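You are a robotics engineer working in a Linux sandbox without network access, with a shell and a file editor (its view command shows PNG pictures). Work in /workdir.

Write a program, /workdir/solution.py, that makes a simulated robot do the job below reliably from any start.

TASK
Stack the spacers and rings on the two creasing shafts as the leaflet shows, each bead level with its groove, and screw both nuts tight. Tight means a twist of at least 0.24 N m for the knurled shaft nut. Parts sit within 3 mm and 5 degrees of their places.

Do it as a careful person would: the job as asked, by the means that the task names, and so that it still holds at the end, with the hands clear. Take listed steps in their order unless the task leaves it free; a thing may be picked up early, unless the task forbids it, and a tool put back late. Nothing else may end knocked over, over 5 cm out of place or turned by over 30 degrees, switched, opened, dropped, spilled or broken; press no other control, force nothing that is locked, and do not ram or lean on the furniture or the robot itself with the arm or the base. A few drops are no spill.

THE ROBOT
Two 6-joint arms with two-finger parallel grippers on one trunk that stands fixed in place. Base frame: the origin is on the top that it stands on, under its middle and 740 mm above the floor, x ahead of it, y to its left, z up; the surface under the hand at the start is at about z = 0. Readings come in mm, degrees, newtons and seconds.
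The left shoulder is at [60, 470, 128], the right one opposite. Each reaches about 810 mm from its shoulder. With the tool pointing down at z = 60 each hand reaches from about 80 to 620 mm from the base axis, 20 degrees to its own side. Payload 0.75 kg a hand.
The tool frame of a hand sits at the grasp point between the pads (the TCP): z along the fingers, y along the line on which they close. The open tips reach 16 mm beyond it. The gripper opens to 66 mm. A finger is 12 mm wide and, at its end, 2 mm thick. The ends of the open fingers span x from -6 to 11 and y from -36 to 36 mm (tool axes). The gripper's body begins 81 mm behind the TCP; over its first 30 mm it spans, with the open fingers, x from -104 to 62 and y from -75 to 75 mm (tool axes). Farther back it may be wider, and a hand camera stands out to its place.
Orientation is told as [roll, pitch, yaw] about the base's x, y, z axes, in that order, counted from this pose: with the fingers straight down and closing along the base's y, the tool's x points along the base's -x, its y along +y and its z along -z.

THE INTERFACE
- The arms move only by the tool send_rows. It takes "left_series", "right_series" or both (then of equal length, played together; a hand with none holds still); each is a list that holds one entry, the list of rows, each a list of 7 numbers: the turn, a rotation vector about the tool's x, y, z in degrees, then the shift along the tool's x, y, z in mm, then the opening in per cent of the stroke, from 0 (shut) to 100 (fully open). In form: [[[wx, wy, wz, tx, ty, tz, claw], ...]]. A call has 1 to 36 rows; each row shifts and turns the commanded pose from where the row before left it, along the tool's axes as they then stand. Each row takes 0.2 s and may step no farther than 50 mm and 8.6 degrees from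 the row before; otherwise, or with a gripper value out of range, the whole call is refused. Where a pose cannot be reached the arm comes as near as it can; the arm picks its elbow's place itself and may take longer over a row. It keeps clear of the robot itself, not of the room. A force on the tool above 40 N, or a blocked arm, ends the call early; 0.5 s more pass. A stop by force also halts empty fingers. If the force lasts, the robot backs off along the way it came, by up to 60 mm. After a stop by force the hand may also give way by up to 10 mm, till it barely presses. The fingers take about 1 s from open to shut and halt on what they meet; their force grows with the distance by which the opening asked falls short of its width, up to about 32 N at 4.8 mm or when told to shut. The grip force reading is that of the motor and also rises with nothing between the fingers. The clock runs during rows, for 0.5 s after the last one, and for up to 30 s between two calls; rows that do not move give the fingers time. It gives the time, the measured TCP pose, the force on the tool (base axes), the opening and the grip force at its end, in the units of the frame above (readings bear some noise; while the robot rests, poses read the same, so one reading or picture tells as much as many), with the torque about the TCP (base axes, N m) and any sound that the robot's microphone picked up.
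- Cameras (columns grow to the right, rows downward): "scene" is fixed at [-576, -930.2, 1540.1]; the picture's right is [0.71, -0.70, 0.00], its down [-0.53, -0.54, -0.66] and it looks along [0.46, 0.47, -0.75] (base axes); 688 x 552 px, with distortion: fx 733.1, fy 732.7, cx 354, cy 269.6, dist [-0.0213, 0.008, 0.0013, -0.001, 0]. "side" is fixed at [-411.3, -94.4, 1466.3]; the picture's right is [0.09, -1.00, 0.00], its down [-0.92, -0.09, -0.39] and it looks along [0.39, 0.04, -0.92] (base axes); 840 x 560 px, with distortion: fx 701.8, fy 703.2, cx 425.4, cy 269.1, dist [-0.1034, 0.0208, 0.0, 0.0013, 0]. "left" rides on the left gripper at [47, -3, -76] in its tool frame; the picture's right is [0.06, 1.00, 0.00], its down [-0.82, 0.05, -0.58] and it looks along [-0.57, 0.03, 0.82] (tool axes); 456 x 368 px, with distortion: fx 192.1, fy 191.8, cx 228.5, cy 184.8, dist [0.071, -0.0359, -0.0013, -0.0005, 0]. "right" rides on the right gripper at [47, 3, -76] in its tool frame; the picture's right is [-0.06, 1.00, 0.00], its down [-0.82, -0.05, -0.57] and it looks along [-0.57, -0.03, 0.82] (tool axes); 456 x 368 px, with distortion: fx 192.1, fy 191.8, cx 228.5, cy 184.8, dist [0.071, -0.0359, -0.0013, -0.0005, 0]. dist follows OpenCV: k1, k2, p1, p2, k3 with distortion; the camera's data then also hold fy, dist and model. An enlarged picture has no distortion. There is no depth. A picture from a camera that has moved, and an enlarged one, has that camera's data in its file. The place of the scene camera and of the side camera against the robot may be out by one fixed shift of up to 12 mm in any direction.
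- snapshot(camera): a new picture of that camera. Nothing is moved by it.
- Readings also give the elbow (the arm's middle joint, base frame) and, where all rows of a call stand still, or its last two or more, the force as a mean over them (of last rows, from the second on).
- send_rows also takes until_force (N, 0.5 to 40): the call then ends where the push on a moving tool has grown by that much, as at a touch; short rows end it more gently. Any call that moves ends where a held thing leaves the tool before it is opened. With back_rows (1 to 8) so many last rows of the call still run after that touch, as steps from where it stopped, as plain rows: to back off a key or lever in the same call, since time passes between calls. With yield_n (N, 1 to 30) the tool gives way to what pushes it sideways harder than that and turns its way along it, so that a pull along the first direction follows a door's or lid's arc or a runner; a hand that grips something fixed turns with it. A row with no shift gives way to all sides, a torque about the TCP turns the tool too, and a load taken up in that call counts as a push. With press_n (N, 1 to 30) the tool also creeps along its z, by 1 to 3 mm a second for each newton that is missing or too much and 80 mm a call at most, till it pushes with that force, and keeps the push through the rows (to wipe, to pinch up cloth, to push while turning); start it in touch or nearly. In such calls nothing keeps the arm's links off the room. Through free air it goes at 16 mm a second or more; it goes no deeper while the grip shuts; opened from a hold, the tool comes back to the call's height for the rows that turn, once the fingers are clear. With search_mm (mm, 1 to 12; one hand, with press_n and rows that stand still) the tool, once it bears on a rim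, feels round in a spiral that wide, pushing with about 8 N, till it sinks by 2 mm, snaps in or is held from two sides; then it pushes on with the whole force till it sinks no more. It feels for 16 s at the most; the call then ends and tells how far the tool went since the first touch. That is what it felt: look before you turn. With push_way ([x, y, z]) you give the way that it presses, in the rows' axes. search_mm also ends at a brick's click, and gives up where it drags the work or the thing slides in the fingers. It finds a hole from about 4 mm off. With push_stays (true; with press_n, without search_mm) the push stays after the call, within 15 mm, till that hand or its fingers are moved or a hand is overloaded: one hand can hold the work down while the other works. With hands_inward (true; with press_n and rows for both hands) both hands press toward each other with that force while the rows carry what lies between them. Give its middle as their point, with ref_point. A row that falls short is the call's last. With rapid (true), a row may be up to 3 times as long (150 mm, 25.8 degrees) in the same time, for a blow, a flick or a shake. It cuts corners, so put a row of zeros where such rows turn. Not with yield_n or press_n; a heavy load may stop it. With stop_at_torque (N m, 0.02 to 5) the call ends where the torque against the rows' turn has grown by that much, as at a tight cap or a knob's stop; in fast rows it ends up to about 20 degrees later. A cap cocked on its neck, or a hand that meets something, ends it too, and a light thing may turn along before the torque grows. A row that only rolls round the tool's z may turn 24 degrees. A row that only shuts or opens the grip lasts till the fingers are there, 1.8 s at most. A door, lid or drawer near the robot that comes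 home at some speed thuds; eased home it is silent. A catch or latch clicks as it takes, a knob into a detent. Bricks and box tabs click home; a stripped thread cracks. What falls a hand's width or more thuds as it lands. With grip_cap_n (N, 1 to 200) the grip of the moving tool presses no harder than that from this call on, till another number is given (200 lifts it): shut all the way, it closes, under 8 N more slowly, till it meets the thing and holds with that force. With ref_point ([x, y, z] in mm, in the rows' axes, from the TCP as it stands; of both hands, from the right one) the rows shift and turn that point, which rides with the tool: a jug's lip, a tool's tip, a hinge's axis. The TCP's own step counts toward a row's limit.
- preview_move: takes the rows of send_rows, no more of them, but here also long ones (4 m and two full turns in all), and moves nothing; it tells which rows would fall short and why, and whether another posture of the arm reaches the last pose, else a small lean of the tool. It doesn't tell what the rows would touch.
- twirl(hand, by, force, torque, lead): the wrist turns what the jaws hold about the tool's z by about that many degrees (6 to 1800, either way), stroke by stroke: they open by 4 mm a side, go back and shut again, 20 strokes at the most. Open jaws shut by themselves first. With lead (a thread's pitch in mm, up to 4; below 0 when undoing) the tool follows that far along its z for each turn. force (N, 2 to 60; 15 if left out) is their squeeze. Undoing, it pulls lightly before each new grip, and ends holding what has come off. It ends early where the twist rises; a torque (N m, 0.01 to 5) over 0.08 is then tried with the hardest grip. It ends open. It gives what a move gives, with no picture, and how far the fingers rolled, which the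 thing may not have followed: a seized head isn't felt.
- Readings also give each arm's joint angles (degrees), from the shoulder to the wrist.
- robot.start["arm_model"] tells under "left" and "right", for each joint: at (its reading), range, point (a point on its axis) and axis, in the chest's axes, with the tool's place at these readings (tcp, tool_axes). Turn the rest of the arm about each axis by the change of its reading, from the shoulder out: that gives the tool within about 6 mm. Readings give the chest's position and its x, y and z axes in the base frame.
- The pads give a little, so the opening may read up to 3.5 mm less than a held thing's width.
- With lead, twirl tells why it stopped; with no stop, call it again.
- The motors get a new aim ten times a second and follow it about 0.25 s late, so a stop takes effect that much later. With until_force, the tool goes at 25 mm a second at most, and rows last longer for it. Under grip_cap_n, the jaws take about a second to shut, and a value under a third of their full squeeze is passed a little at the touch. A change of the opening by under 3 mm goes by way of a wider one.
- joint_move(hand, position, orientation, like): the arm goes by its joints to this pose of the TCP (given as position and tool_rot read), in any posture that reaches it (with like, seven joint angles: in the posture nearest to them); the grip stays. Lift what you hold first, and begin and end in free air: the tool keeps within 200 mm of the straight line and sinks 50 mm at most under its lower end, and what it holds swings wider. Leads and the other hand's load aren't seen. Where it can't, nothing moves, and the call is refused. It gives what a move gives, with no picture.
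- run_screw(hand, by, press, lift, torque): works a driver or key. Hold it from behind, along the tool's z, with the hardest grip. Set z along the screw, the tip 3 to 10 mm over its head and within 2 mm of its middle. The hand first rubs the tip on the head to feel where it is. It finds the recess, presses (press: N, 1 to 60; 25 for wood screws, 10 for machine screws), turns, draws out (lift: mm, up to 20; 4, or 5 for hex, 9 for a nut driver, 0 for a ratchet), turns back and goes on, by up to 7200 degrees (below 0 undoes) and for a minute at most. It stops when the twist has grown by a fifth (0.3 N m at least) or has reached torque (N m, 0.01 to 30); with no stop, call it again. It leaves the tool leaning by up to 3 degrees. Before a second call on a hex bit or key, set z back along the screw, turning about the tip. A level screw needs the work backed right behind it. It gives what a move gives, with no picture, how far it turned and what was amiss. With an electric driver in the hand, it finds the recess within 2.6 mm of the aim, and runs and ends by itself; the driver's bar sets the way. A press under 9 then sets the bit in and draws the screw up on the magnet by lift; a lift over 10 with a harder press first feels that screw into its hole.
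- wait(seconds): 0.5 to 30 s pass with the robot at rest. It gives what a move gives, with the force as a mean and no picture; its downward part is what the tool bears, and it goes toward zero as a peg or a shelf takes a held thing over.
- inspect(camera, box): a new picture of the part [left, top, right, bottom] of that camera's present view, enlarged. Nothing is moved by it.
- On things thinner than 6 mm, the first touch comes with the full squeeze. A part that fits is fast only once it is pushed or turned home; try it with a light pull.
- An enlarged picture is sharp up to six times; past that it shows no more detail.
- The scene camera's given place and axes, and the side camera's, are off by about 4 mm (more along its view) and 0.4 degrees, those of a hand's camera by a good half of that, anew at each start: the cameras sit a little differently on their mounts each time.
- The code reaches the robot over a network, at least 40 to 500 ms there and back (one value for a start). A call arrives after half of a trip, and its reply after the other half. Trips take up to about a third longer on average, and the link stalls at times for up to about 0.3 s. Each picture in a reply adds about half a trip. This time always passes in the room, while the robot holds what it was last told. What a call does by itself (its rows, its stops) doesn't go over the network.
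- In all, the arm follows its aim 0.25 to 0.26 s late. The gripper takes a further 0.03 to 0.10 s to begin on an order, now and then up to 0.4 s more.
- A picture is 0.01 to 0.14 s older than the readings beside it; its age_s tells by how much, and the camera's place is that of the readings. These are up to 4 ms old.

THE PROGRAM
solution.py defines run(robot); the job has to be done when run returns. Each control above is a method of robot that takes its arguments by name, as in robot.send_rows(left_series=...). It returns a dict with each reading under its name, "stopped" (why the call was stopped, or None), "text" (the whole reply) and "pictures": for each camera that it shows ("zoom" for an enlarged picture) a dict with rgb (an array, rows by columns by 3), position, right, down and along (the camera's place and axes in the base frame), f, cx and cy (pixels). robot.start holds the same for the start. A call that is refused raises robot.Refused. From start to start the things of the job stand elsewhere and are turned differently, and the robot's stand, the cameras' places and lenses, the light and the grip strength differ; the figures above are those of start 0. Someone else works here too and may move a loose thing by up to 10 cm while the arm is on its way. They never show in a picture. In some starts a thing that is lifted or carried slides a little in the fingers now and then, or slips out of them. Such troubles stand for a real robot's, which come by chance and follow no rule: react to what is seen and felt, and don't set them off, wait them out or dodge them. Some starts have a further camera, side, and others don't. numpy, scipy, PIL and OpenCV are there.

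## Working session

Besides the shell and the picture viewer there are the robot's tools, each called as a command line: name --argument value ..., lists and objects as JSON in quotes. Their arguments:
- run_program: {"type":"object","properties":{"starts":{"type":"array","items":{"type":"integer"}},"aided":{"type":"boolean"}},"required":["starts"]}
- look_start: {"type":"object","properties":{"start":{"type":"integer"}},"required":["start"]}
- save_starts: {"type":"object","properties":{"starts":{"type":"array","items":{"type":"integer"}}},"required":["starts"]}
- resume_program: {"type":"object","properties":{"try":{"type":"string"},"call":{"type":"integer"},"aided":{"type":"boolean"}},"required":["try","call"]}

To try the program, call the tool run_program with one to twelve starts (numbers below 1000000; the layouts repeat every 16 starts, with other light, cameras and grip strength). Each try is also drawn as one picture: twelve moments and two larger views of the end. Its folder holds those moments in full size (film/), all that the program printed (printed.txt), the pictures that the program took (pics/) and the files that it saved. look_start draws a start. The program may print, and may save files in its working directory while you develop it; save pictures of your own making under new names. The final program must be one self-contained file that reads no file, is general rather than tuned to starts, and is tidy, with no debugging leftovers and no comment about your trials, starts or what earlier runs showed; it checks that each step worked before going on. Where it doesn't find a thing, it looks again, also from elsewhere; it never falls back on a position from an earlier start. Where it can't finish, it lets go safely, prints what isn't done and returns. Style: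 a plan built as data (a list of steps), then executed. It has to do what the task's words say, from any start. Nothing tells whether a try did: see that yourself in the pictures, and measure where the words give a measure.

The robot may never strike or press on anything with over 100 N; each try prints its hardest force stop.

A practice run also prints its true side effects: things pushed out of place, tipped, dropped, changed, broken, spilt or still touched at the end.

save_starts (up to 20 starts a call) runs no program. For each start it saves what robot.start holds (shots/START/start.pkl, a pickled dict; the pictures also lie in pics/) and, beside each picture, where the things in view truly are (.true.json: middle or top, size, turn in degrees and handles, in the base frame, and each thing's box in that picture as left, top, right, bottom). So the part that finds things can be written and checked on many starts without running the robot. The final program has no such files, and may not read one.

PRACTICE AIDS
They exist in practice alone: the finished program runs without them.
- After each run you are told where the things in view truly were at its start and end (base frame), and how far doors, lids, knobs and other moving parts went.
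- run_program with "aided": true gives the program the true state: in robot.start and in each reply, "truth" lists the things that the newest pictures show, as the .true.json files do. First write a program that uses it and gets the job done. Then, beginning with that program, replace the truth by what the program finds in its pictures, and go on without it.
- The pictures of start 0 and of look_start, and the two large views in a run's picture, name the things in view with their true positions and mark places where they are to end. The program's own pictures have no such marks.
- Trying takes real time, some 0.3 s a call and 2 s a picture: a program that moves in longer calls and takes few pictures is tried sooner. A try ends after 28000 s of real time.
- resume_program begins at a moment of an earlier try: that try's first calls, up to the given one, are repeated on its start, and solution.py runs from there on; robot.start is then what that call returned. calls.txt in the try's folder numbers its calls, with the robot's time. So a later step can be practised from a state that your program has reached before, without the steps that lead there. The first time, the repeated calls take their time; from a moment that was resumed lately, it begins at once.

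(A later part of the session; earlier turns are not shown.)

```bash
cd /workdir; cat src/c_things.py src/d_arm.py
```

```text
# ---------------------------------------------------------------- the things and how to find them

class Kind:
    """A sort of part: sizes in mm, and its colour as two opponents against a neutral grey."""

    def __init__(self, height, radius, face, bore, tint):
        self.height, self.radius, self.face, self.bore = height, radius, face, bore
        self.tint = np.array(tint, float)
        self.shape = Shape()
        self.add_to(self.shape, (0, 0), 0, 48)

    def add_to(self, shape, xy, foot, count):
        top = foot + self.height
        shape.circle(xy, top, self.face, count)
        shape.circle(xy, top, self.bore, count * 2 // 3)
        shape.circle(xy, foot, self.face, count, 0.3)
        shape.tube(xy, foot, top, self.face, self.bore, flank=self.height // 6)


KINDS = {
    "red spacer": Kind(10, 17.0, 16.8, 10.3, (1.17, 0.51)),
    "blue spacer": Kind(14, 17.0, 16.8, 10.3, (-0.39, -0.53)),
    "green spacer": Kind(20, 17.0, 16.8, 10.3, (-0.69, 0.11)),
    "orange spacer": Kind(24, 17.0, 16.8, 10.3, (0.63, 0.82)),
    "purple spacer": Kind(34, 17.0, 16.8, 10.3, (0.39, -0.38)),
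    "silver spacer": Kind(42, 17.0, 16.8, 10.3, (0.0, 0.0)),
    "brass bead ring": Kind(14, 26.5, 24.8, 10.3, (0.31, 0.86)),
    "black groove ring": Kind(22, 25.0, 24.8, 10.3, (-0.02, -0.07)),
    "knurled nut": Kind(15, 18.0, 17.6, 6.2, (0.0, 0.0)),
}
NUT = "knurled nut"
BENCH_TINT = np.array([0.21, 0.27])

SHAFTS = {"bead": np.array([0.0, 55.1]), "groove": np.array([0.0, -55.1])}
COLLAR_TOP, SHOULDER, TIP = 39.7, 146.0, 168.7
THREAD, PITCH = 158.0, 1.5   # a loose nut slides over the tip until its foot is at THREAD
PLATE, BLOCK = (35.7, 117.8, 7.6), (31.2, 87.8, 26.2)
BOARD = np.array([[0, 210, 2], [0, -210, 2], [148, -210, 259], [148, 210, 259]], float)


def fixture_shape(stacks):
    """The bolted plate with its two shafts, and the parts (name, level of foot) in stacks on them."""
    shape = Shape()
    for (x, y, z), weight in ((PLATE, 1.0), (BLOCK, 0.5)):
        shape.rectangle((x, y), z, 6, weight)
        shape.boxes.append(((-x, -y, -5), (x, y, z)))
    for xy in ((20, 103), (-20, 103), (20, -103), (-20, -103)):
        shape.circle(xy, 9.1, 7.05, 12)
    for shaft, xy in SHAFTS.items():
        shape.circle(xy, 39.4, 18.9, 28)
        shape.tube(xy, 20, 39.4, 18.9)
        level = COLLAR_TOP
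        for name, foot in stacks.get(shaft, ()):
            KINDS[name].add_to(shape, xy, foot, 24)
            level = foot + KINDS[name].height
        shape.tube(xy, 20, 141, 9.7)
        shape.tube(xy, 141, SHOULDER, 8.0)
        shape.tube(xy, SHOULDER, TIP, 5.0)
        if level < 134:
            shape.flanks.append((xy, level, 140, 9.73, int((140 - level) / 7)))
        shape.tube(xy, SHOULDER, 166, 5.8, flank=4)
        shape.circle(xy, TIP, 5.05, 20, 1.5)
    return shape


def leaflet_shape():
    shape = Shape()
    for a, b in zip(BOARD, np.roll(BOARD, 1, 0)):
        shape.line(a, b, 30)
    return shape


def grid(xs, ys, z=0.0):
    x, y = np.meshgrid(xs, ys, indexing="ij")
    return np.stack([x, y, np.full(x.shape, float(z))], -1)


def neutral_shades(view):
    """The picture's shades, with the colour cast taken out by way of the brown bench top."""
    colour = shades(view.rgb)
    pixels = view.project(grid(np.arange(-40, 400, 12), np.arange(-440, 441, 12))).reshape(-1, 2)
    pixels = pixels[view.shows(pixels)]
    if len(pixels) > 20:
        seen = sample(colour, pixels[None])[0]
        brown = seen[np.linalg.norm(seen[:, 1:] - BENCH_TINT, axis=1) < 0.25]
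        if len(brown) > 10:
            colour = colour - np.r_[np.median(brown[:, 0]), np.median(brown[:, 1:], 0) - BENCH_TINT]
    return colour.astype(np.float32)


def likeness(kind, colour, rgb):
    """How well each pixel's colour fits the kind, from 0 to 1. Glare washes a colour out."""
    tint = colour[..., 1:]
    size = np.linalg.norm(kind.tint)
    glare = np.clip((rgb.max(-1) - 225.0) / 25, 0, 1)
    share = np.clip(tint @ kind.tint / max(size, 0.2) ** 2, 0.55 * (1 - glare), 1.5)
    miss = np.linalg.norm(tint - share[..., None] * kind.tint, axis=-1) / (0.13 + 0.07 * size + 0.1 * glare)
    fits = np.exp(-0.5 * miss ** 4)
    if kind is KINDS["black groove ring"]:
        fits *= 1 - glare
    return fits.astype(np.float32)


def find_on_bench(view, shape, mask, inside, outside, xs, ys, yaws):
    """Finds an upright thing by where the mask covers its inside points and not the outside ones."""
    places = grid(xs, ys).reshape(-1, 1, 3)
    mask = cv2.GaussianBlur(mask.astype(np.float32), (0, 0), 1.0)
    guesses = []
    for yaw in yaws:
        axes = turn([0, 0, yaw])
        cover = [sample(mask, view.project(places + points @ axes.T)).mean(1) for points in (inside, outside)]
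        match = cover[0] - cover[1]
        guesses.append((match.max(), frame(places[match.argmax(), 0], axes)))
    fits = []
    for _, guess in sorted(guesses, key=lambda entry: -entry[0])[:3]:
        for pose in likely_poses(view, shape, [guess], 8, keep=2):
            fits.append(fit_shape([view], shape, pose, (0.4, 0.4, 10, 30, 30, 8), guess, (8, 6, 4, 3, 2, 2)))
    return max(fits, key=lambda fit: fit.score, default=None)


def find_fixture(view):
    green = neutral_shades(view)[..., 1] < -0.1
    inside = grid((-26, 0, 26), np.linspace(-108, 108, 11), 12).reshape(-1, 3)
    outside = np.vstack([grid((-52, 52), np.linspace(-108, 108, 7), 12).reshape(-1, 3),
                         grid((-26, 0, 26), (-134, 134), 12).reshape(-1, 3)])
    return find_on_bench(view, fixture_shape({}), green, inside, outside,
                         np.arange(70, 330, 5), np.arange(-160, 161, 5), np.arange(-40, 41, 4))


def find_leaflet(view):
    colour = neutral_shades(view)
    white = (colour[..., 0] > 0.3) & (colour[..., 1] < 0.15)
    middle = BOARD.mean(0)
    rim = leaflet_shape().points[::2] - middle
    return find_on_bench(view, leaflet_shape(), white, middle + 0.93 * rim, middle + 1.07 * rim,
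                         np.arange(250, 480, 8), np.arange(-260, 261, 8), np.arange(-24, 25, 3))


def face_likeness(view, kind, pose, fits):
    """Mean colour likeness over the part's top face."""
    face = Shape()
    for share in (0.3, 0.7):
        face.circle((0, 0), kind.height, kind.bore + share * (kind.face - kind.bore), 24)
    pixels = view.project(carry(pose, face.points))
    pixels = pixels[view.shows(pixels)]
    return float(sample(fits, pixels[None]).mean()) if len(pixels) >= 28 else 0.0


class Part:
    def __init__(self, name, pose, score):
        self.name, self.kind, self.pose, self.score = name, KINDS[name], pose, score
        self.reach, self.top = self.kind.radius, self.kind.height

    @property
    def place(self):
        return self.pose[:3, 3]


def find_parts(view, middle, half, doubt=(0.4, 0.4, 0.1, 9, 9, 2)):
    """The parts that lie flat on the bench within half of middle, the surest first."""
    colour, cell = neutral_shades(view), 1.5
    xs, ys = (np.arange(m - h - 30, m + h + 30, cell) for m, h in zip(middle, half))
    spread = np.hypot(*np.mgrid[-24:25, -24:25]) * cell
    found = []
    for name, kind in KINDS.items():
        fits = likeness(kind, colour, view.rgb) * (view.hidden == 0)
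        face = (spread > kind.bore) & (spread < kind.face)
        around = (spread > kind.radius + 2) & (spread < kind.radius + 9)
        kernel = (face / face.sum() - 0.7 * around / around.sum()).astype(np.float32)
        match = sum(share * cv2.filter2D(sample(fits, view.project(grid(xs, ys, z))), -1, kernel)
                    for z, share in ((kind.height, 0.6), (0, 0.4)))
        peaks = np.argwhere((match == ndimage.maximum_filter(match, 21)) & (match > 0.28))
        for i, j in sorted(peaks, key=lambda peak: -match[tuple(peak)])[:6]:
            guess = frame((xs[i], ys[j], 0))
            per_mm = view.f / np.linalg.norm(guess[:3, 3] - view.place)
            reaches = np.clip(np.array([3, 2, 1.2, 1.2]) * per_mm, 1.5, 6)
            tries = [fit_shape([view], kind.shape, pose, doubt, guess, reaches)
                     for pose in likely_poses(view, kind.shape, [guess], 7 * per_mm + 2, 2, 1.0 + (per_mm > 1.2))]
            for fit in tries:
                found.append(Part(name, fit.pose, fit.score * face_likeness(view, kind, fit.pose, fits)))
    parts = []
    for part in sorted(found, key=lambda part: -part.score):
        top = view.project(part.place + part.kind.height * UP)
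        width = 22 * view.f / np.linalg.norm(part.place - view.place)
        if part.score > 0.35 and all(np.linalg.norm(top - view.project(other.place + other.kind.height * UP)) > width
                                     for other in parts):
            parts.append(part)
    return parts


# ---------------------------------------------------------------- the arms

JOINTS = [0, 1, 3, 4, 5, 6]
PLAY = np.array([0.27, 1.1, 0.36, 0.27, 0.3, 0.14])   # how far each joint's aim can turn while friction holds it
SAG = np.array([0.0, -0.7, -0.4, 0.0, 0.0, 0.0])
LIKELY_ERRORS = np.array([2, 1.5, 1.5, 4, 4, 6, 9, 9, 3])
STROKE, WRIST = 66.0, 200.0
TOUCH = 12.0   # an upward force reading that friction alone does not reach
LEAN_BACK = -16.5   # with the upper arm leant back no farther, the elbow stays over the arm's base and off any wall


class Trouble(Exception):
    """A step did not work out."""


class Chain:
    """An arm's joints as the robot describes them."""

    def __init__(self, model, chest):
        self.at = np.array(model["at"])[JOINTS]
        self.range = np.array(model["range"])[JOINTS]
        self.points = np.array(model["point"])[JOINTS] + chest
        self.axes = unit(np.array(model["axis"])[JOINTS])
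        self.home = frame(np.array(model["tcp"]) + chest, squared_up(np.array(model["tool_axes"]).T))
        self.shoulder = self.points[1]

    def links(self, q):
        """The tool's pose, and each joint's point and axis."""
        pose, points, axes = np.eye(4), [], []
        for point, axis, angle in zip(self.points, self.axes, q - self.at):
            points.append(carry(pose, point))
            axes.append(pose[:3, :3] @ axis)
            rotation = turn(axis * angle)
            pose = pose @ frame(point - rotation @ point, rotation)
        return pose @ self.home, np.array(points), np.array(axes)

    def tool(self, q):
        return self.links(q)[0]

    def steps(self, path):
        """The tool's steps, each along its own axes, on a path of joint angles."""
        poses = [self.tool(q) for q in path]
        return np.array([step_of(inverse(a) @ b) for a, b in zip(poses, poses[1:])])

    def solve(self, pose, q):
        """The joint angles near q that bring the tool to the pose, or as near as they can."""
        q = np.array(q, float)
        for _ in range(25):
            now, points, axes = self.links(q)
            miss = np.r_[turn_of(pose[:3, :3] @ now[:3, :3].T), pose[:3, 3] - now[:3, 3]]
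            rates = np.vstack([axes.T, np.radians(np.cross(axes, now[:3, 3] - points)).T])
            step = np.linalg.solve(rates.T @ rates + 1e-4 * np.eye(6), rates.T @ miss)
            size = np.abs(step).max()
            q += step * min(1.0, 20 / max(size, 1e-9))
            if size < 2e-3:
                break
        return q


def finger_edges(width):
    shape = Shape()
    for k in (1, -1):
        near, far = (8.53, k * width / 2, 15.25), (-0.93, k * width / 2, 15.25)
        shape.line(near, far, 10, 2.0)
        shape.line(far, (-10.4, k * width / 2, -40), 30)
        shape.line((8.53, k * (width / 2 + 2.5), 15.25), (16.3, k * (width / 2 + 9.4), -15), 20)
    return shape


def finger_hull(width, k):
    corners = [(9, 0, 16), (9, 3, 16), (-1.5, 0, 16), (-1.5, 3, 16), (16.5, 0, -15), (16.5, 10, -15),
               (20, 0, -45), (-17, 0, -75), (20, 45, -45), (-17, 45, -75), (20, 70, -45)]
    return np.array([(x, k * (width / 2 + y), z) for x, y, z in corners])


class Arm:
    """One arm. Its poses are true ones: readings corrected by what its camera has shown."""

    def __init__(self, robot, name):
        self.robot, self.name = robot, name
        self.chain = Chain(robot.start["arm_model"][name], np.array(robot.start["chest position"]))
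        self.side = np.sign(self.chain.shoulder[1])
        self.lens = Lens(robot.start["pictures"][name])
        self.mount = inverse(self.reading_in(robot.start)) @ camera_pose(robot.start["pictures"][name])
        self.opening, self.load, self.held, self.lean = STROKE, None, np.eye(4), 0
        self.forget()
        self.read(robot.start)
        self.aim = self.q + SAG

    def forget(self):
        """Drop all corrections of the readings."""
        self.offsets, self.shift, self.sightings = np.zeros(6), np.zeros(3), []
        self.remount, self.touchup = np.eye(4), np.eye(4)

    def reading_in(self, reply):
        return frame(reply[self.name + "_position"], from_angles(*reply[self.name + "_tool_rot"]))

    def read(self, reply):
        self.reading = self.reading_in(reply)
        self.q = self.chain.solve(self.reading, np.array(reply[self.name + "_joint angles"])[JOINTS])
        self.width = reply[self.name + "_gripper_width"]
        self.force = np.array(reply[self.name + "_force"])
        self.twist = -np.array(reply[self.name + "_ft_torque"]) @ self.reading[:3, 2]

    def pose_at(self, q):
        return self.touchup @ frame(self.shift) @ self.chain.tool(q + self.offsets)

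    @property
    def pose(self):
        return self.pose_at(self.q)

    @property
    def foot(self):
        """The middle of the load's underside."""
        return (self.pose @ self.held)[:3, 3]

    def holds(self, kind):
        return 2 * kind.face - 6 < self.width < 2 * kind.radius + 3

    def carrying(self, place, heading):
        """The hand's pose that sets the foot of its load upright at the place."""
        return spot(place, heading) @ inverse(self.held)

    def joints_for(self, pose, near=None):
        near = self.q if near is None else near
        return self.chain.solve(frame(-self.shift) @ inverse(self.touchup) @ pose, near + self.offsets) - self.offsets

    def tucked(self, pose, near):
        """Joint angles for the pose, with the tool leant inward about its point where the elbow needs that."""
        q = self.joints_for(pose, near)
        across = np.cross(UP, unit((pose[:3, 3] - self.chain.shoulder) * (1, 1, 0)))
        for _ in range(10):
            if q[1] > LEAN_BACK - 0.1:
                break
            pose = frame(pose[:3, 3], turn(min(1.3 * (LEAN_BACK - q[1]), 9) * across) @ pose[:3, :3])
            q = self.joints_for(pose, q)
        return q

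    def posture_for(self, pose, exactly=False):
        """The joint angles, elbow up, that reach the pose well within their ranges, or None."""
        out = pose[:3, 3] - WRIST * pose[:3, 2] - self.chain.shoulder
        heading = np.degrees(np.arctan2(out[1], out[0]))
        roll = (np.degrees(np.arctan2(-pose[0, 1], pose[1, 1])) - heading + 180) % 360 - 180
        q = self.tucked(pose, np.array([-self.side * heading, 0, 100, 0, 75, self.side * roll]))
        miss = np.abs(step_of(inverse(self.pose_at(q)) @ pose))
        reached = miss[0 if exactly else 3:].max() < 0.3 and q[1] > LEAN_BACK - 1
        inside = np.all((q > self.chain.range[:, 0] + 6) & (q < self.chain.range[:, 1] - 6))
        return q if reached and inside and q[2] > 28 and q[4] > 18 else None

    def heading_to(self, place):
        out = place - self.chain.shoulder
        return np.degrees(np.arctan2(out[1], out[0]))

    def learn(self, sighting):
        """Fit the joints' offsets and the base's shift to all sightings of the fixture so far."""
        self.sightings.append(sighting)

        def misses(errors):
            return np.concatenate([errors / LIKELY_ERRORS] + [
                weight @ step_of(fixture @ frame(errors[6:]) @ self.chain.tool(q + errors[:6]) @ seen)
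                for q, fixture, seen, weight in self.sightings])

        errors = optimize.least_squares(misses, np.r_[self.offsets, self.shift], loss="soft_l1", f_scale=2,
                                        x_scale=LIKELY_ERRORS, xtol=1e-3, ftol=1e-3).x
        self.offsets, self.shift, self.touchup = errors[:6], errors[6:], np.eye(4)

    def find_mount(self):
        """Find from the open fingers how the camera truly sits on the hand; tells whether it worked."""
        view = self.look()
        view.hidden[:] = 0
        shape, pose = finger_edges(self.width), self.pose
        fits = [fit_shape([view], shape, pose @ frame((x, y, z)), (0.25, 0.25, 0.25, 2, 2, 2), pose, (8, 5, 3, 2, 2))
                for x in (-5, 0, 5) for y in (-5, -1.7, 1.7, 5) for z in (-4, 0, 4)]
        fit = max(fits, key=lambda fit: fit.score)
        if fit.score > 0.72:
            self.remount = inverse(fit.pose) @ pose @ self.remount
        return fit.score > 0.72

    def follow(self, path):
        """Lead the joints along the path, each aimed ahead by its sag and friction."""
        before = last = self.q
        lead, aims = self.aim - self.q - SAG, [self.aim]
        for q in path:
            lead = np.clip(lead + 3 * (q - last), -PLAY / 2, PLAY / 2)
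            aims.append(q + SAG + lead)
            last = q
        steps = self.chain.steps(aims)
        for first in range(0, len(steps), 35):
            self.move(steps[first:first + 35])
        slid = (np.abs(self.q - before) > 0.08) & (np.abs(lead) > 0.499 * PLAY)
        lead = np.where(slid, lead, np.clip(aims[-1] - self.q - SAG, -PLAY / 2, PLAY / 2))
        self.aim = aims[-1] if self.presses else self.q + SAG + lead

    def series(self, steps):
        rows = [[round(float(value), 4) for value in (*step, 100 * self.opening / STROKE)] for step in steps]
        return {self.name + "_series": [rows]}

    def would_reach(self, poses):
        """Whether the robot would let the hand pass through the poses."""
        aims = [self.aim] + [self.tucked(pose, self.q) for pose in poses]
        return "fall short" not in self.robot.preview_move(**self.series(self.chain.steps(aims)))["text"]

    def send(self, steps, **options):
        """Send steps as rows; gives why the call was stopped, if it was."""
        reply = self.robot.send_rows(**self.series(steps), **options)
        self.read(reply)
        if reply["stopped"] or "press_n" in options:
            self.aim = self.q + SAG
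        return reply["stopped"]

    def move(self, steps):
        stopped = self.send(steps)
        if stopped:
            raise Trouble(stopped)

    def swing_path(self, start, goal):
        """Joint angles from start to goal, easing in and out, in steps that a row can take."""
        steps = self.chain.steps(np.linspace(start, goal, 9))
        rows = 8 * max(np.linalg.norm(steps[:, :3], axis=1).max() / 7, np.linalg.norm(steps[:, 3:], axis=1).max() / 36)
        return [start + share * (goal - start) for share in eased(rows)]

    def swing_to(self, goal):
        self.follow(self.swing_path(self.q, goal))

    def slide(self, pose, pace=20.0):
        """Move the tool straight to the pose, at most pace mm a row."""
        start, path = self.pose, [self.q]
        spin, way = turn_of(start[:3, :3].T @ pose[:3, :3]), pose[:3, 3] - start[:3, 3]
        for share in eased(max(np.linalg.norm(way) / pace, np.linalg.norm(spin) / 6)):
            between = frame(start[:3, 3] + share * way, start[:3, :3] @ turn(share * spin))
            path.append(self.tucked(between, path[-1]))
        self.follow(path[1:])

    @property
    def presses(self):
        return self.force[2] > TOUCH

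    def settle(self, pose, within=0.9, tries=6):
        """Creep up on the pose until the readings agree with it, or the hand bears on something."""
        pose = self.pose_at(self.tucked(pose, self.q))
        for _ in range(tries):
            miss = step_of(inverse(self.pose) @ pose)
            if self.presses or max(np.linalg.norm(miss[3:]), np.linalg.norm(miss[:3])) < within:
                return
            self.slide(pose, 8)

    def roll(self, by, pace, forward=0.0, **options):
        """Turn the hand clockwise about its own axis, pace degrees a row; gives why it stopped, if it did."""
        count = max(1, int(np.ceil(abs(by) / pace)))
        step = np.array([0, 0, by, 0, 0, forward], float)
        stopped = self.send([step / count] * count, **options)
        if not stopped:
            self.aim = self.chain.solve(self.chain.tool(self.aim) @ nudge(step), self.q)
        return stopped

    def feel_for_hole(self, way):
        """Press the load lightly this way and let the robot feel round for the hole."""
        self.send([np.zeros(6)] * 3, press_n=6, search_mm=4, push_way=(way @ self.pose[:3, :3]).round(3).tolist())

    def set_opening(self, width):
        self.opening = float(np.clip(width, 0, STROKE))
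        self.send([np.zeros(6)])

    def look(self, points=None):
        """A picture from the hand, narrowed to the given points, with the fingers left out."""
        pose = self.pose
        local = None if points is None else carry(inverse(pose @ self.remount @ self.mount), points)
        picture = self.robot.inspect(camera=self.name, box=self.lens.box(local))["pictures"]["zoom"]
        view = View(picture, pose @ self.remount @ inverse(self.reading) @ camera_pose(picture))
        for k in (1, -1):
            view.hide(carry(pose, finger_hull(self.width, k)), 1.0)
        return view


def eased(rows):
    """Shares of a way that takes this many rows at full pace, with a soft start and end."""
    if rows <= 0.5:
        return np.ones(1)
    pace = np.r_[0.4, np.ones(int(np.ceil(rows)) - 1), 0.5, 0.15]
    return np.cumsum(pace) / pace.sum()
```

```bash
cd /workdir; cat src/e_room.py src/f_job.py
```

```text
# ---------------------------------------------------------------- what stands where, and how to reach it

def box_points(*spans):
    sides = [np.linspace(low, high, int((high - low) / 13) + 2) for low, high in spans]
    points = np.stack(np.meshgrid(*sides), -1).reshape(-1, 3)
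    return points[np.any((points == points.min(0)) | (points == points.max(0)), 1)]


HAND_BODY = np.vstack([box_points((-18, 25), (-76, 76), (-100, -78)),      # rail
                       box_points((38, 63), (-11, 11), (-97, -74)),        # camera
                       box_points((-42, 18), (-21, 21), (-136, -90)),      # motor
                       box_points((-112, -42), (-23, 23), (-138, -97)),    # bracket
                       box_points((-31, 31), (-31, 31), (-232, -140))])    # wrist
FINGER_TIP = np.array([3.7, 0.0, 15.25])
MAST = np.array([[0.0, 0.0, 100.0], [-160.0, 0.0, 565.0]])
WALLS = np.array([455.0, 620.0])   # ahead and to the left of the fixture, which is bolted to the bench
NEIGHBOUR = (-575.0, 270.0)        # where the other job's things begin to the right of it, and how high they are
SHOULDER_ROOM = 112.0   # the robot keeps its hands this far from its shoulders
CRUISE = TIP + 24   # nothing of the hand or its load is lower than this on the way across


def finger_points(width):
    points = []
    for z in (15.5, 8, 0, -10, -20, -32, -44, -56, -68):
        back, front, thick = (np.interp(-z, (-15.5, 45, 56), span)
                              for span in ((-2, -21, -24), (9.5, 29, 31), (3, 27, 27)))
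        points += [(x, k * (width / 2 + y), z) for x in np.linspace(back, front, 2 + int((front - back) / 13))
                   for y in (0, thick) for k in (1, -1)]
    return np.array(points)


def grip_on(name, lean):
    """The hand's pose, in the frame of a part's foot, when it holds the part with this forward lean."""
    height = KINDS[name].height
    tips = max(3.0, height - 20.0)
    depth = (height - tips) / 2
    level = tips + depth * np.cos(np.radians(lean)) + 5 * abs(np.sin(np.radians(lean)))
    return frame(level * UP, turn([0, -lean, 0]) @ DOWNWARD) @ frame(depth * UP - FINGER_TIP)


def opening_for(name):
    return min(STROKE, 2 * KINDS[name].radius + 16)


def outside(excess):
    """Signed distance from a solid, given by how far a point exceeds it along each of its axes."""
    return np.linalg.norm(np.maximum(excess, 0), axis=-1) + np.minimum(excess.max(-1), 0)


class Room:
    """The fixture, the leaflet, the robot's own standing parts and the loose parts, as last seen."""

    def __init__(self, arms):
        self.arms = arms
        self.fixture, self.leaflet = None, None
        self.stacks = {shaft: [] for shaft in SHAFTS}
        self.parts = []
        self.barred = []   # ways down (arm, place, lean, heading) that the robot would not follow

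    def on_shaft(self, shaft, level):
        return carry(self.fixture, (*SHAFTS[shaft], level))

    def stack_top(self, shaft):
        return max((foot + KINDS[name].height for name, foot in self.stacks[shaft]), default=COLLAR_TOP)

    def seat(self, name, shaft):
        """The level at which such a part comes to rest when it is let go on the shaft."""
        return THREAD if name == NUT else self.stack_top(shaft)

    def robot_posts(self):
        """Upright cylinders (x, y, radius, top) that stand for the mast's foot and the arms' bases."""
        x, y, _ = np.mean([arm.shift for arm in self.arms], 0)
        posts = [(x, y, 49, 48), (x, y, 33, 105)]
        for arm in self.arms:
            x, y, _ = arm.chain.shoulder + arm.shift
            posts += [(x, y, 104, 12), (x, y, 76, 82), (x, y, 58, 160), (x - 145, y, 75, 75)]
        return posts

    def gaps(self, points, without=None, through=None):
        """Each point's distance from all that stands on the bench, but for one part and one shaft's stack."""
        posts = self.robot_posts()
        posts += [(*part.place[:2], part.reach, part.top) for part in self.parts if part is not without]
        for shaft in SHAFTS:
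            x, y, _ = self.on_shaft(shaft, 0)
            posts += [(x, y, 6, TIP), (x, y, 10, SHOULDER), (x, y, 19, COLLAR_TOP)]
            if shaft != through:
                posts.append((x, y, 26.5 if len(self.stacks[shaft]) > 1 else 19, self.stack_top(shaft)))
        posts = np.array(posts, np.float32)
        each = points[..., None, :].astype(np.float32)
        wide = np.hypot(each[..., 0] - posts[:, 0], each[..., 1] - posts[:, 1]) - posts[:, 2]
        high = each[..., 2] - posts[:, 3]
        gaps = [(np.hypot(np.maximum(wide, 0), np.maximum(high, 0)) + np.minimum(np.maximum(wide, high), 0)).min(-1)]
        local = carry(inverse(self.fixture), points)
        gaps += [outside(np.abs(local) - PLATE), outside(np.abs(local) - BLOCK), (WALLS - local[..., :2]).min(-1),
                 np.maximum(local[..., 1] - NEIGHBOUR[0], local[..., 2] - NEIGHBOUR[1])]
        pole = MAST[1] - MAST[0]
        off = points - MAST[0] - (*posts[0, :2], 0)
        gaps.append(np.linalg.norm(off - np.clip(off @ pole / (pole @ pole), 0, 1)[..., None] * pole, axis=-1) - 18)
        if self.leaflet is not None:
            x, y, z = np.moveaxis(carry(inverse(self.leaflet), points), -1, 0)
            gaps.append(outside(np.stack([0.5 * z - 0.866 * x, np.abs(y) - 210, 0.5 * x + 0.866 * z - 300], -1)) - 6)
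        return np.min(gaps, 0)

    def hand_gaps(self, poses, width, **but):
        """The hand's least distance from anything, for each of the poses."""
        points = np.vstack([HAND_BODY, finger_points(width)])
        placed = np.array([carry(pose, points) for pose in poses])
        gaps = [self.gaps(placed, **but), placed[:, :len(HAND_BODY), 2]]
        gaps += [np.linalg.norm(placed - arm.chain.shoulder - arm.shift, axis=-1) - SHOULDER_ROOM for arm in self.arms]
        return np.min([gap.min(1) for gap in gaps], 0)

    def body_gaps(self, poses):
        """The same for the hand without its fingers."""
        return self.gaps(np.array([carry(pose, HAND_BODY) for pose in poses])).min(1)

    def is_free_bench(self, place):
        """Whether a loose part could lie at the place."""
        x, y, _ = np.abs(carry(inverse(self.fixture), place))
        return (x > PLATE[0] + 8 or y > PLATE[1] + 8) and all(
            np.hypot(place[0] - x, place[1] - y) > radius + 6 for x, y, radius, _ in self.robot_posts())

    def open_places(self, near):
        """Places on the bench with room to put a part down and take it up again, the handiest first."""
        places = grid(np.arange(40, 340, 30), np.arange(-330, 331, 30)).reshape(-1, 3)
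        gaps = self.gaps(places + 12 * UP)
        costs = np.linalg.norm(places - near * (1, 1, 0), axis=1) - 5 * np.minimum(gaps, 80)
        return [places[i] for i in np.argsort(costs) if gaps[i] > 42]

    def path_gap(self, arm, path, width, **but):
        """The least distance of hand and forearm from anything, along a path of joint angles."""
        forearm = []
        for q in path:
            points = arm.chain.links(q + arm.offsets)[1] + arm.shift
            forearm += list(np.linspace(points[4], points[2], 9))
        return min(self.hand_gaps([arm.pose_at(q) for q in path], width, **but).min(),
                   self.gaps(np.array(forearm)).min() - 38)

    def conceal(self, view):
        """Leave out of a view the things that are known to be no loose parts."""
        for x, y, radius, top in self.robot_posts():
            view.hide(drum((x, y, 0), radius - 3, top), 0)
        if self.leaflet is not None:
            view.hide(carry(self.leaflet, BOARD), 0)
        for shaft in SHAFTS:
            view.hide(drum(self.on_shaft(shaft, 25), 22, self.stack_top(shaft) - 25), 0)
            view.hide(drum(self.on_shaft(shaft, 25), 9, TIP - 25), 0)


def drum(foot, radius, height):
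    a = np.arange(16) * np.pi / 8
    ring = np.c_[np.cos(a), np.sin(a), 0 * a] * radius + foot
    return np.vstack([ring, ring + height * UP])


DETOURS = np.array([(0, -12, 0, 0, 12, 0), (0, -25, 15, 0, 10, 0), (0, -35, 30, 0, 5, 0), (0, 0, -15, 0, 15, 0)], float)
LOWEST = np.array([-180, LEAN_BACK, 25, -180, -180, -180])
LEANS = (0, 12, -12, 24, -24, 34)
YAWS = np.arange(-150, 151, 15)


def approaches(room, arm, name, lean, place, lift, easy_yaw, **but):
    """Ways (cost, heading) for the hand to come down with this lean on a part at the place, cheapest first."""
    headings = arm.heading_to(place) + YAWS
    poses = np.array([spot(place, heading) @ grip_on(name, lean) for heading in headings])
    wrists = poses[:, :3, 3] - WRIST * poses[:, :3, 2] - arm.chain.shoulder
    stretch = np.maximum(np.linalg.norm(wrists, axis=1), np.linalg.norm(wrists + lift * UP, axis=1))
    for other, where, other_lean, heading in room.barred:
        if other is arm and np.linalg.norm(where - place) < 20 and abs(other_lean - lean) < 13:
            stretch[np.abs(headings - heading) < 20] = np.inf
    within = np.flatnonzero(stretch < 584)
    if not len(within):
        return []
    gaps = room.hand_gaps(poses[within], opening_for(name), **but)
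    costs = (np.maximum(20 - gaps, 0) ** 2 / 40 + np.maximum(stretch[within] - 540, 0) ** 2 / 400
             + (YAWS[within] / easy_yaw) ** 2)
    return sorted((cost, heading) for cost, gap, heading in zip(costs, gaps, headings[within]) if gap > 2.5)


def descent_is_free(room, arm, name, pose, lift, **but):
    path = [arm.posture_for(raised(pose, height), height == 0) for height in np.linspace(0, lift, 4)]
    return all(q is not None for q in path) and room.path_gap(arm, path, opening_for(name), **but) > 2.5


def best_approach(room, arm, name, lean, place, easy_yaw, **but):
    """The cheapest (cost, heading) that the arm can truly follow down from cruising height, or None."""
    lift = CRUISE - place[2]
    for cost, heading in approaches(room, arm, name, lean, place, lift, easy_yaw, **but)[:8]:
        if descent_is_free(room, arm, name, spot(place, heading) @ grip_on(name, lean), lift, **but):
            return cost, heading
    return None


class Transfer:
    """Which arm takes a part, with what lean, and the hand's headings at the bench and at the goal."""

    def __init__(self, cost, arm, lean, pick_heading, put_heading):
        self.cost, self.arm, self.lean = cost, arm, lean
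        self.pick_heading, self.put_heading = pick_heading, put_heading


def plan_transfer(room, part, goal, through=None):
    """The easiest way to take the part to the goal in one grip, or None."""
    best = None
    for lean in LEANS:
        for arm in room.arms:
            cost = (lean / 20) ** 2
            if best is not None and cost >= best.cost:
                continue
            put = best_approach(room, arm, part.name, lean, goal, 40, without=part, through=through)
            pick = put and best_approach(room, arm, part.name, lean, part.place * (1, 1, 0), 110, without=part)
            if pick and (best is None or cost + pick[0] + put[0] < best.cost):
                best = Transfer(cost + pick[0] + put[0], arm, lean, pick[1], put[1])
    return best


# ---------------------------------------------------------------- looking about

BENCH_MIDDLE, BENCH_HALF = np.array([180.0, 0.0]), np.array([290.0, 510.0])
SEARCH_PLACES = np.array([(x, side * y, 0) for x, y in ((210, 160), (30, 150), (380, 130), (300, 380), (-40, 280), (90, 0))
                          for side in (1, -1)], float)
CALIBRATION_LOOKS = ((75, 0, 0, 50), (60, 25, 0, 40), (55, 60, 0, 30), (55, -20, 0, 30),
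                     (55, -60, 0, 30), (130, 0, 20, 25), (50, 0, 20, 25), (90, 0, 0, 20))
SIDESTEPS = ((0, 0), (45, 25), (-25, -30), (70, -15))


class Overlook:
    """A fixed camera, set right by where it shows the fixture."""

    def __init__(self, robot, name):
        self.robot, self.name = robot, name
        self.lens, self.pose = Lens(robot.start["pictures"][name]), camera_pose(robot.start["pictures"][name])
        self.anchor = np.eye(4)

    def look(self, points):
        box = self.lens.box(carry(inverse(self.anchor @ self.pose), points))
        picture = self.robot.inspect(camera=self.name, box=box)["pictures"]["zoom"]
        return View(picture, self.anchor @ camera_pose(picture))


def patch(middle, half, top=45.0):
    return np.array([(middle[0] + i * half[0], middle[1] + j * half[1], z)
                     for i in (-1, 1) for j in (-1, 1) for z in (0, top)])


def apart(parts):
    """The surest of the parts, leaving out those that would overlap a surer one."""
    kept = []
    for part in sorted(parts, key=lambda part: -part.score):
        if all(np.linalg.norm((part.place - other.place)[:2]) > part.kind.face + other.kind.face - 4 for other in kept):
            kept.append(part)
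    return kept


class Worker:
    """Moves the arms about the room and keeps the picture of the room up to date."""

    def __init__(self, robot):
        self.arms = [Arm(robot, name) for name in ("left", "right")]
        self.cameras = [Overlook(robot, name) for name in robot.start["pictures"] if name not in ("left", "right")]
        self.room = Room(self.arms)
        self.setbacks = 0

    def nearest_arm(self, place):
        return min(self.arms, key=lambda arm: np.linalg.norm(place - arm.chain.shoulder))

    def rest_pose(self, arm):
        return frame(arm.chain.shoulder + (285, 0, 190), DOWNWARD)

    def rise(self, arm):
        low = carry(arm.pose, FINGER_TIP)[2]
        if arm.load:
            low = min(low, arm.foot[2])
        if low < CRUISE - 7:
            arm.slide(raised(arm.pose, CRUISE + 3 - low), 25)

    def cross(self, arm, pose):
        """Go up to cruising height and over to a pose up there, with the other arm out of the way."""
        for other in self.arms:
            if other is not arm:
                self.park(other)
        self.swing_over(arm, pose)

    def swing_over(self, arm, pose):
        goal = arm.posture_for(pose)
        if goal is None:
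            raise Trouble("the pose is out of reach")
        self.rise(arm)
        middle = (arm.q + goal) / 2
        routes = [[goal]] + [[np.maximum(middle + bend, LOWEST), goal] for bend in DETOURS]
        gaps = []
        for route in routes:
            path = np.vstack([np.linspace(a, b, 9)[1:] for a, b in zip([arm.q] + route, route)])
            gaps.append(self.room.path_gap(arm, path[:-1], STROKE) if self.room.fixture is not None else np.inf)
            if gaps[-1] > 15:
                break
        if max(gaps) < 0:
            raise Trouble("there is no free way across")
        for q in routes[int(np.argmax(gaps))]:
            arm.swing_to(q)

    def park(self, arm):
        if np.linalg.norm(arm.pose[:3, 3] - self.rest_pose(arm)[:3, 3]) > 40:
            self.swing_over(arm, self.rest_pose(arm))

    def take_vantage(self, arm, place, short=60.0, yaw=0.0, lean=0.0, above=20.0):
        """Bring the hand's camera to where it has the place in view: somewhere else after each setback."""
        back, spin = SIDESTEPS[self.setbacks % len(SIDESTEPS)]
        out = (place - arm.chain.shoulder) * (1, 1, 0)
        for retreat in (0, 30, 60, 100, 140):
            reach = np.clip(np.linalg.norm(out) - short - back - retreat, 205, 470 + 3 * lean)
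            where = arm.chain.shoulder * (1, 1, 0) + reach * unit(out) + (CRUISE + above) * UP
            pose = spot(where, arm.heading_to(place) + yaw + spin) @ frame(axes=turn([0, -lean, 0]) @ DOWNWARD)
            q = arm.posture_for(pose)
            if q is not None and (self.room.fixture is None or self.room.path_gap(arm, [q], STROKE) > 15):
                return self.cross(arm, pose)
        raise Trouble("there is no room to look from")

    def lookouts(self):
        """The fixed cameras, and then, for as long as more are asked for, the hands held high."""
        yield self.cameras
        for arm in self.arms:
            self.take_vantage(arm, np.r_[BENCH_MIDDLE, 0], 130, 0, 0, 130)
            yield [arm]

    def find_standing_things(self):
        """Find the fixture and the leaflet, and set the fixed cameras right by the fixture."""
        for arm in self.arms:
            self.park(arm)
        fixture, leaflets = None, []
        for cameras in self.lookouts():
            seen = []
            for camera in cameras:
                view = camera.look(patch((260, 0), (280, 330), 150))
                fit = find_fixture(view)
                if fit and fit.score > 0.4:
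                    near = camera.look(carry(fit.pose, patch((0, 0), (50, 130), TIP)))
                    fit = best_fit(near, fixture_shape({}), fit.pose, (0.4, 0.4, 3, 10, 10, 6), 6)
                seen.append((camera, fit if fit and fit.score > 0.4 else None, find_leaflet(view)))
            for camera, fit, leaflet in sorted(seen, key=lambda entry: -entry[1].score if entry[1] else 0):
                if fit and fixture is None:
                    fixture = spot(fit.pose[:3, 3] * (1, 1, 0), np.degrees(np.arctan2(fit.pose[1, 0], fit.pose[0, 0])))
                anchor = fixture @ inverse(fit.pose) if fit else np.eye(4)
                if camera in self.cameras:
                    camera.anchor = anchor
                if leaflet and leaflet.score > 0.3:
                    leaflets.append((leaflet.score, anchor @ leaflet.pose))
            if fixture is not None and leaflets:
                self.room.fixture, self.room.leaflet = fixture, max(leaflets, key=lambda entry: entry[0])[1]
                return
        raise Trouble("the fixture or the leaflet is not in sight")

    def sight_fixture(self, arm):
        """Look at the fixture from the hand and correct the arm by it; tells whether it was seen."""
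        fixture, shape = self.room.fixture, fixture_shape(self.room.stacks)
        view = arm.look(carry(fixture, patch((0, 0), (45, 128), TIP + 6)))
        if arm.load:
            kind = KINDS[arm.load]
            view.hide(carry(arm.pose @ arm.held, drum((0, 0, -1), kind.radius + 1, kind.height + 2)))
        hand = carry(inverse(fixture), view.place)
        if arm.sightings:
            doubt, slack, variants = spread_about(hand, 1.5, 4), (30 if len(arm.sightings) < 4 else 7), ()
        else:
            doubt, slack = spread_about(hand, 6, 20), 65
            variants = [frame(view.place + lift * UP) @ spot((0, 0, 0), spin) @ frame(-view.place) @ fixture
                        for spin in np.arange(-14, 15, 3.5) for lift in (-12, 2, 16)]
        fit = best_fit(view, shape, fixture, doubt, slack, variants)
        if fit.score < 0.42 or fit.count < 60:
            return False
        fit = fit_shape([view], shape, fit.pose, spread_about(hand, 5, 20), None, (2, 2))
        noise = np.linalg.inv(fit.sureness + 1e-3 * np.eye(6)) + spread_about(hand, 0.2, 0.5)
        seen = inverse(arm.pose) @ fit.pose
        arm.learn((arm.q.copy(), inverse(fixture), seen, np.linalg.cholesky(np.linalg.inv(noise)).T))
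        tip = (*SHAFTS[min(SHAFTS, key=lambda shaft: np.linalg.norm(SHAFTS[shaft] - hand[:2]))], TIP)
        arm.touchup = frame(carry(fixture, tip) - carry(arm.pose @ seen, tip))
        return True

    def calibrate(self, name):
        """Learn how the arm and its camera truly stand, from a few looks at the fixture."""
        arm = next(arm for arm in self.arms if arm.name == name)
        arm.forget()
        arm.set_opening(STROKE)
        mounted = arm.find_mount()
        for look in CALIBRATION_LOOKS:
            self.take_vantage(arm, self.room.fixture[:3, 3], *look)
            mounted = mounted or arm.find_mount()
            if mounted:
                self.sight_fixture(arm)
        if len(arm.sightings) < 5:
            raise Trouble(f"the {name} hand's camera does not show the fixture well")

    def parts_in(self, view, middle, half, doubt):
        self.room.conceal(view)
        return [part for part in find_parts(view, middle, half, doubt) if self.room.is_free_bench(part.place)]

    def survey(self):
        """Look for loose parts all over the bench with the fixed cameras."""
        for arm in self.arms:
            self.park(arm)
        found = []
        half = BENCH_HALF / (1, 3)
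        for camera in self.cameras:
            for share in (-2, 0, 2):
                middle = BENCH_MIDDLE + share * half * (0, 1)
                found += self.parts_in(camera.look(patch(middle, half + 20)), middle, half, (0.4, 0.4, 0.1, 9, 9, 2))
        self.room.parts = apart(found + self.room.parts)

    def look_over(self, arm, place):
        """Look down from the hand on the bench round the place; brings the parts there up to date and gives them."""
        self.take_vantage(arm, place)
        view = arm.look(patch(place, (125, 125)))
        found = self.parts_in(view, place[:2], (130, 130), (0.7, 0.7, 0.1, 9, 9, 2))
        unseen = [part for part in self.room.parts if np.abs(part.place - place).max() > 130
                  or not view.shows(view.project(drum(part.place, 20, part.top))).all()]
        for part in found:
            part.score += 1
        self.room.parts = apart(found + unseen)
        return [part for part in found if part in self.room.parts]
```

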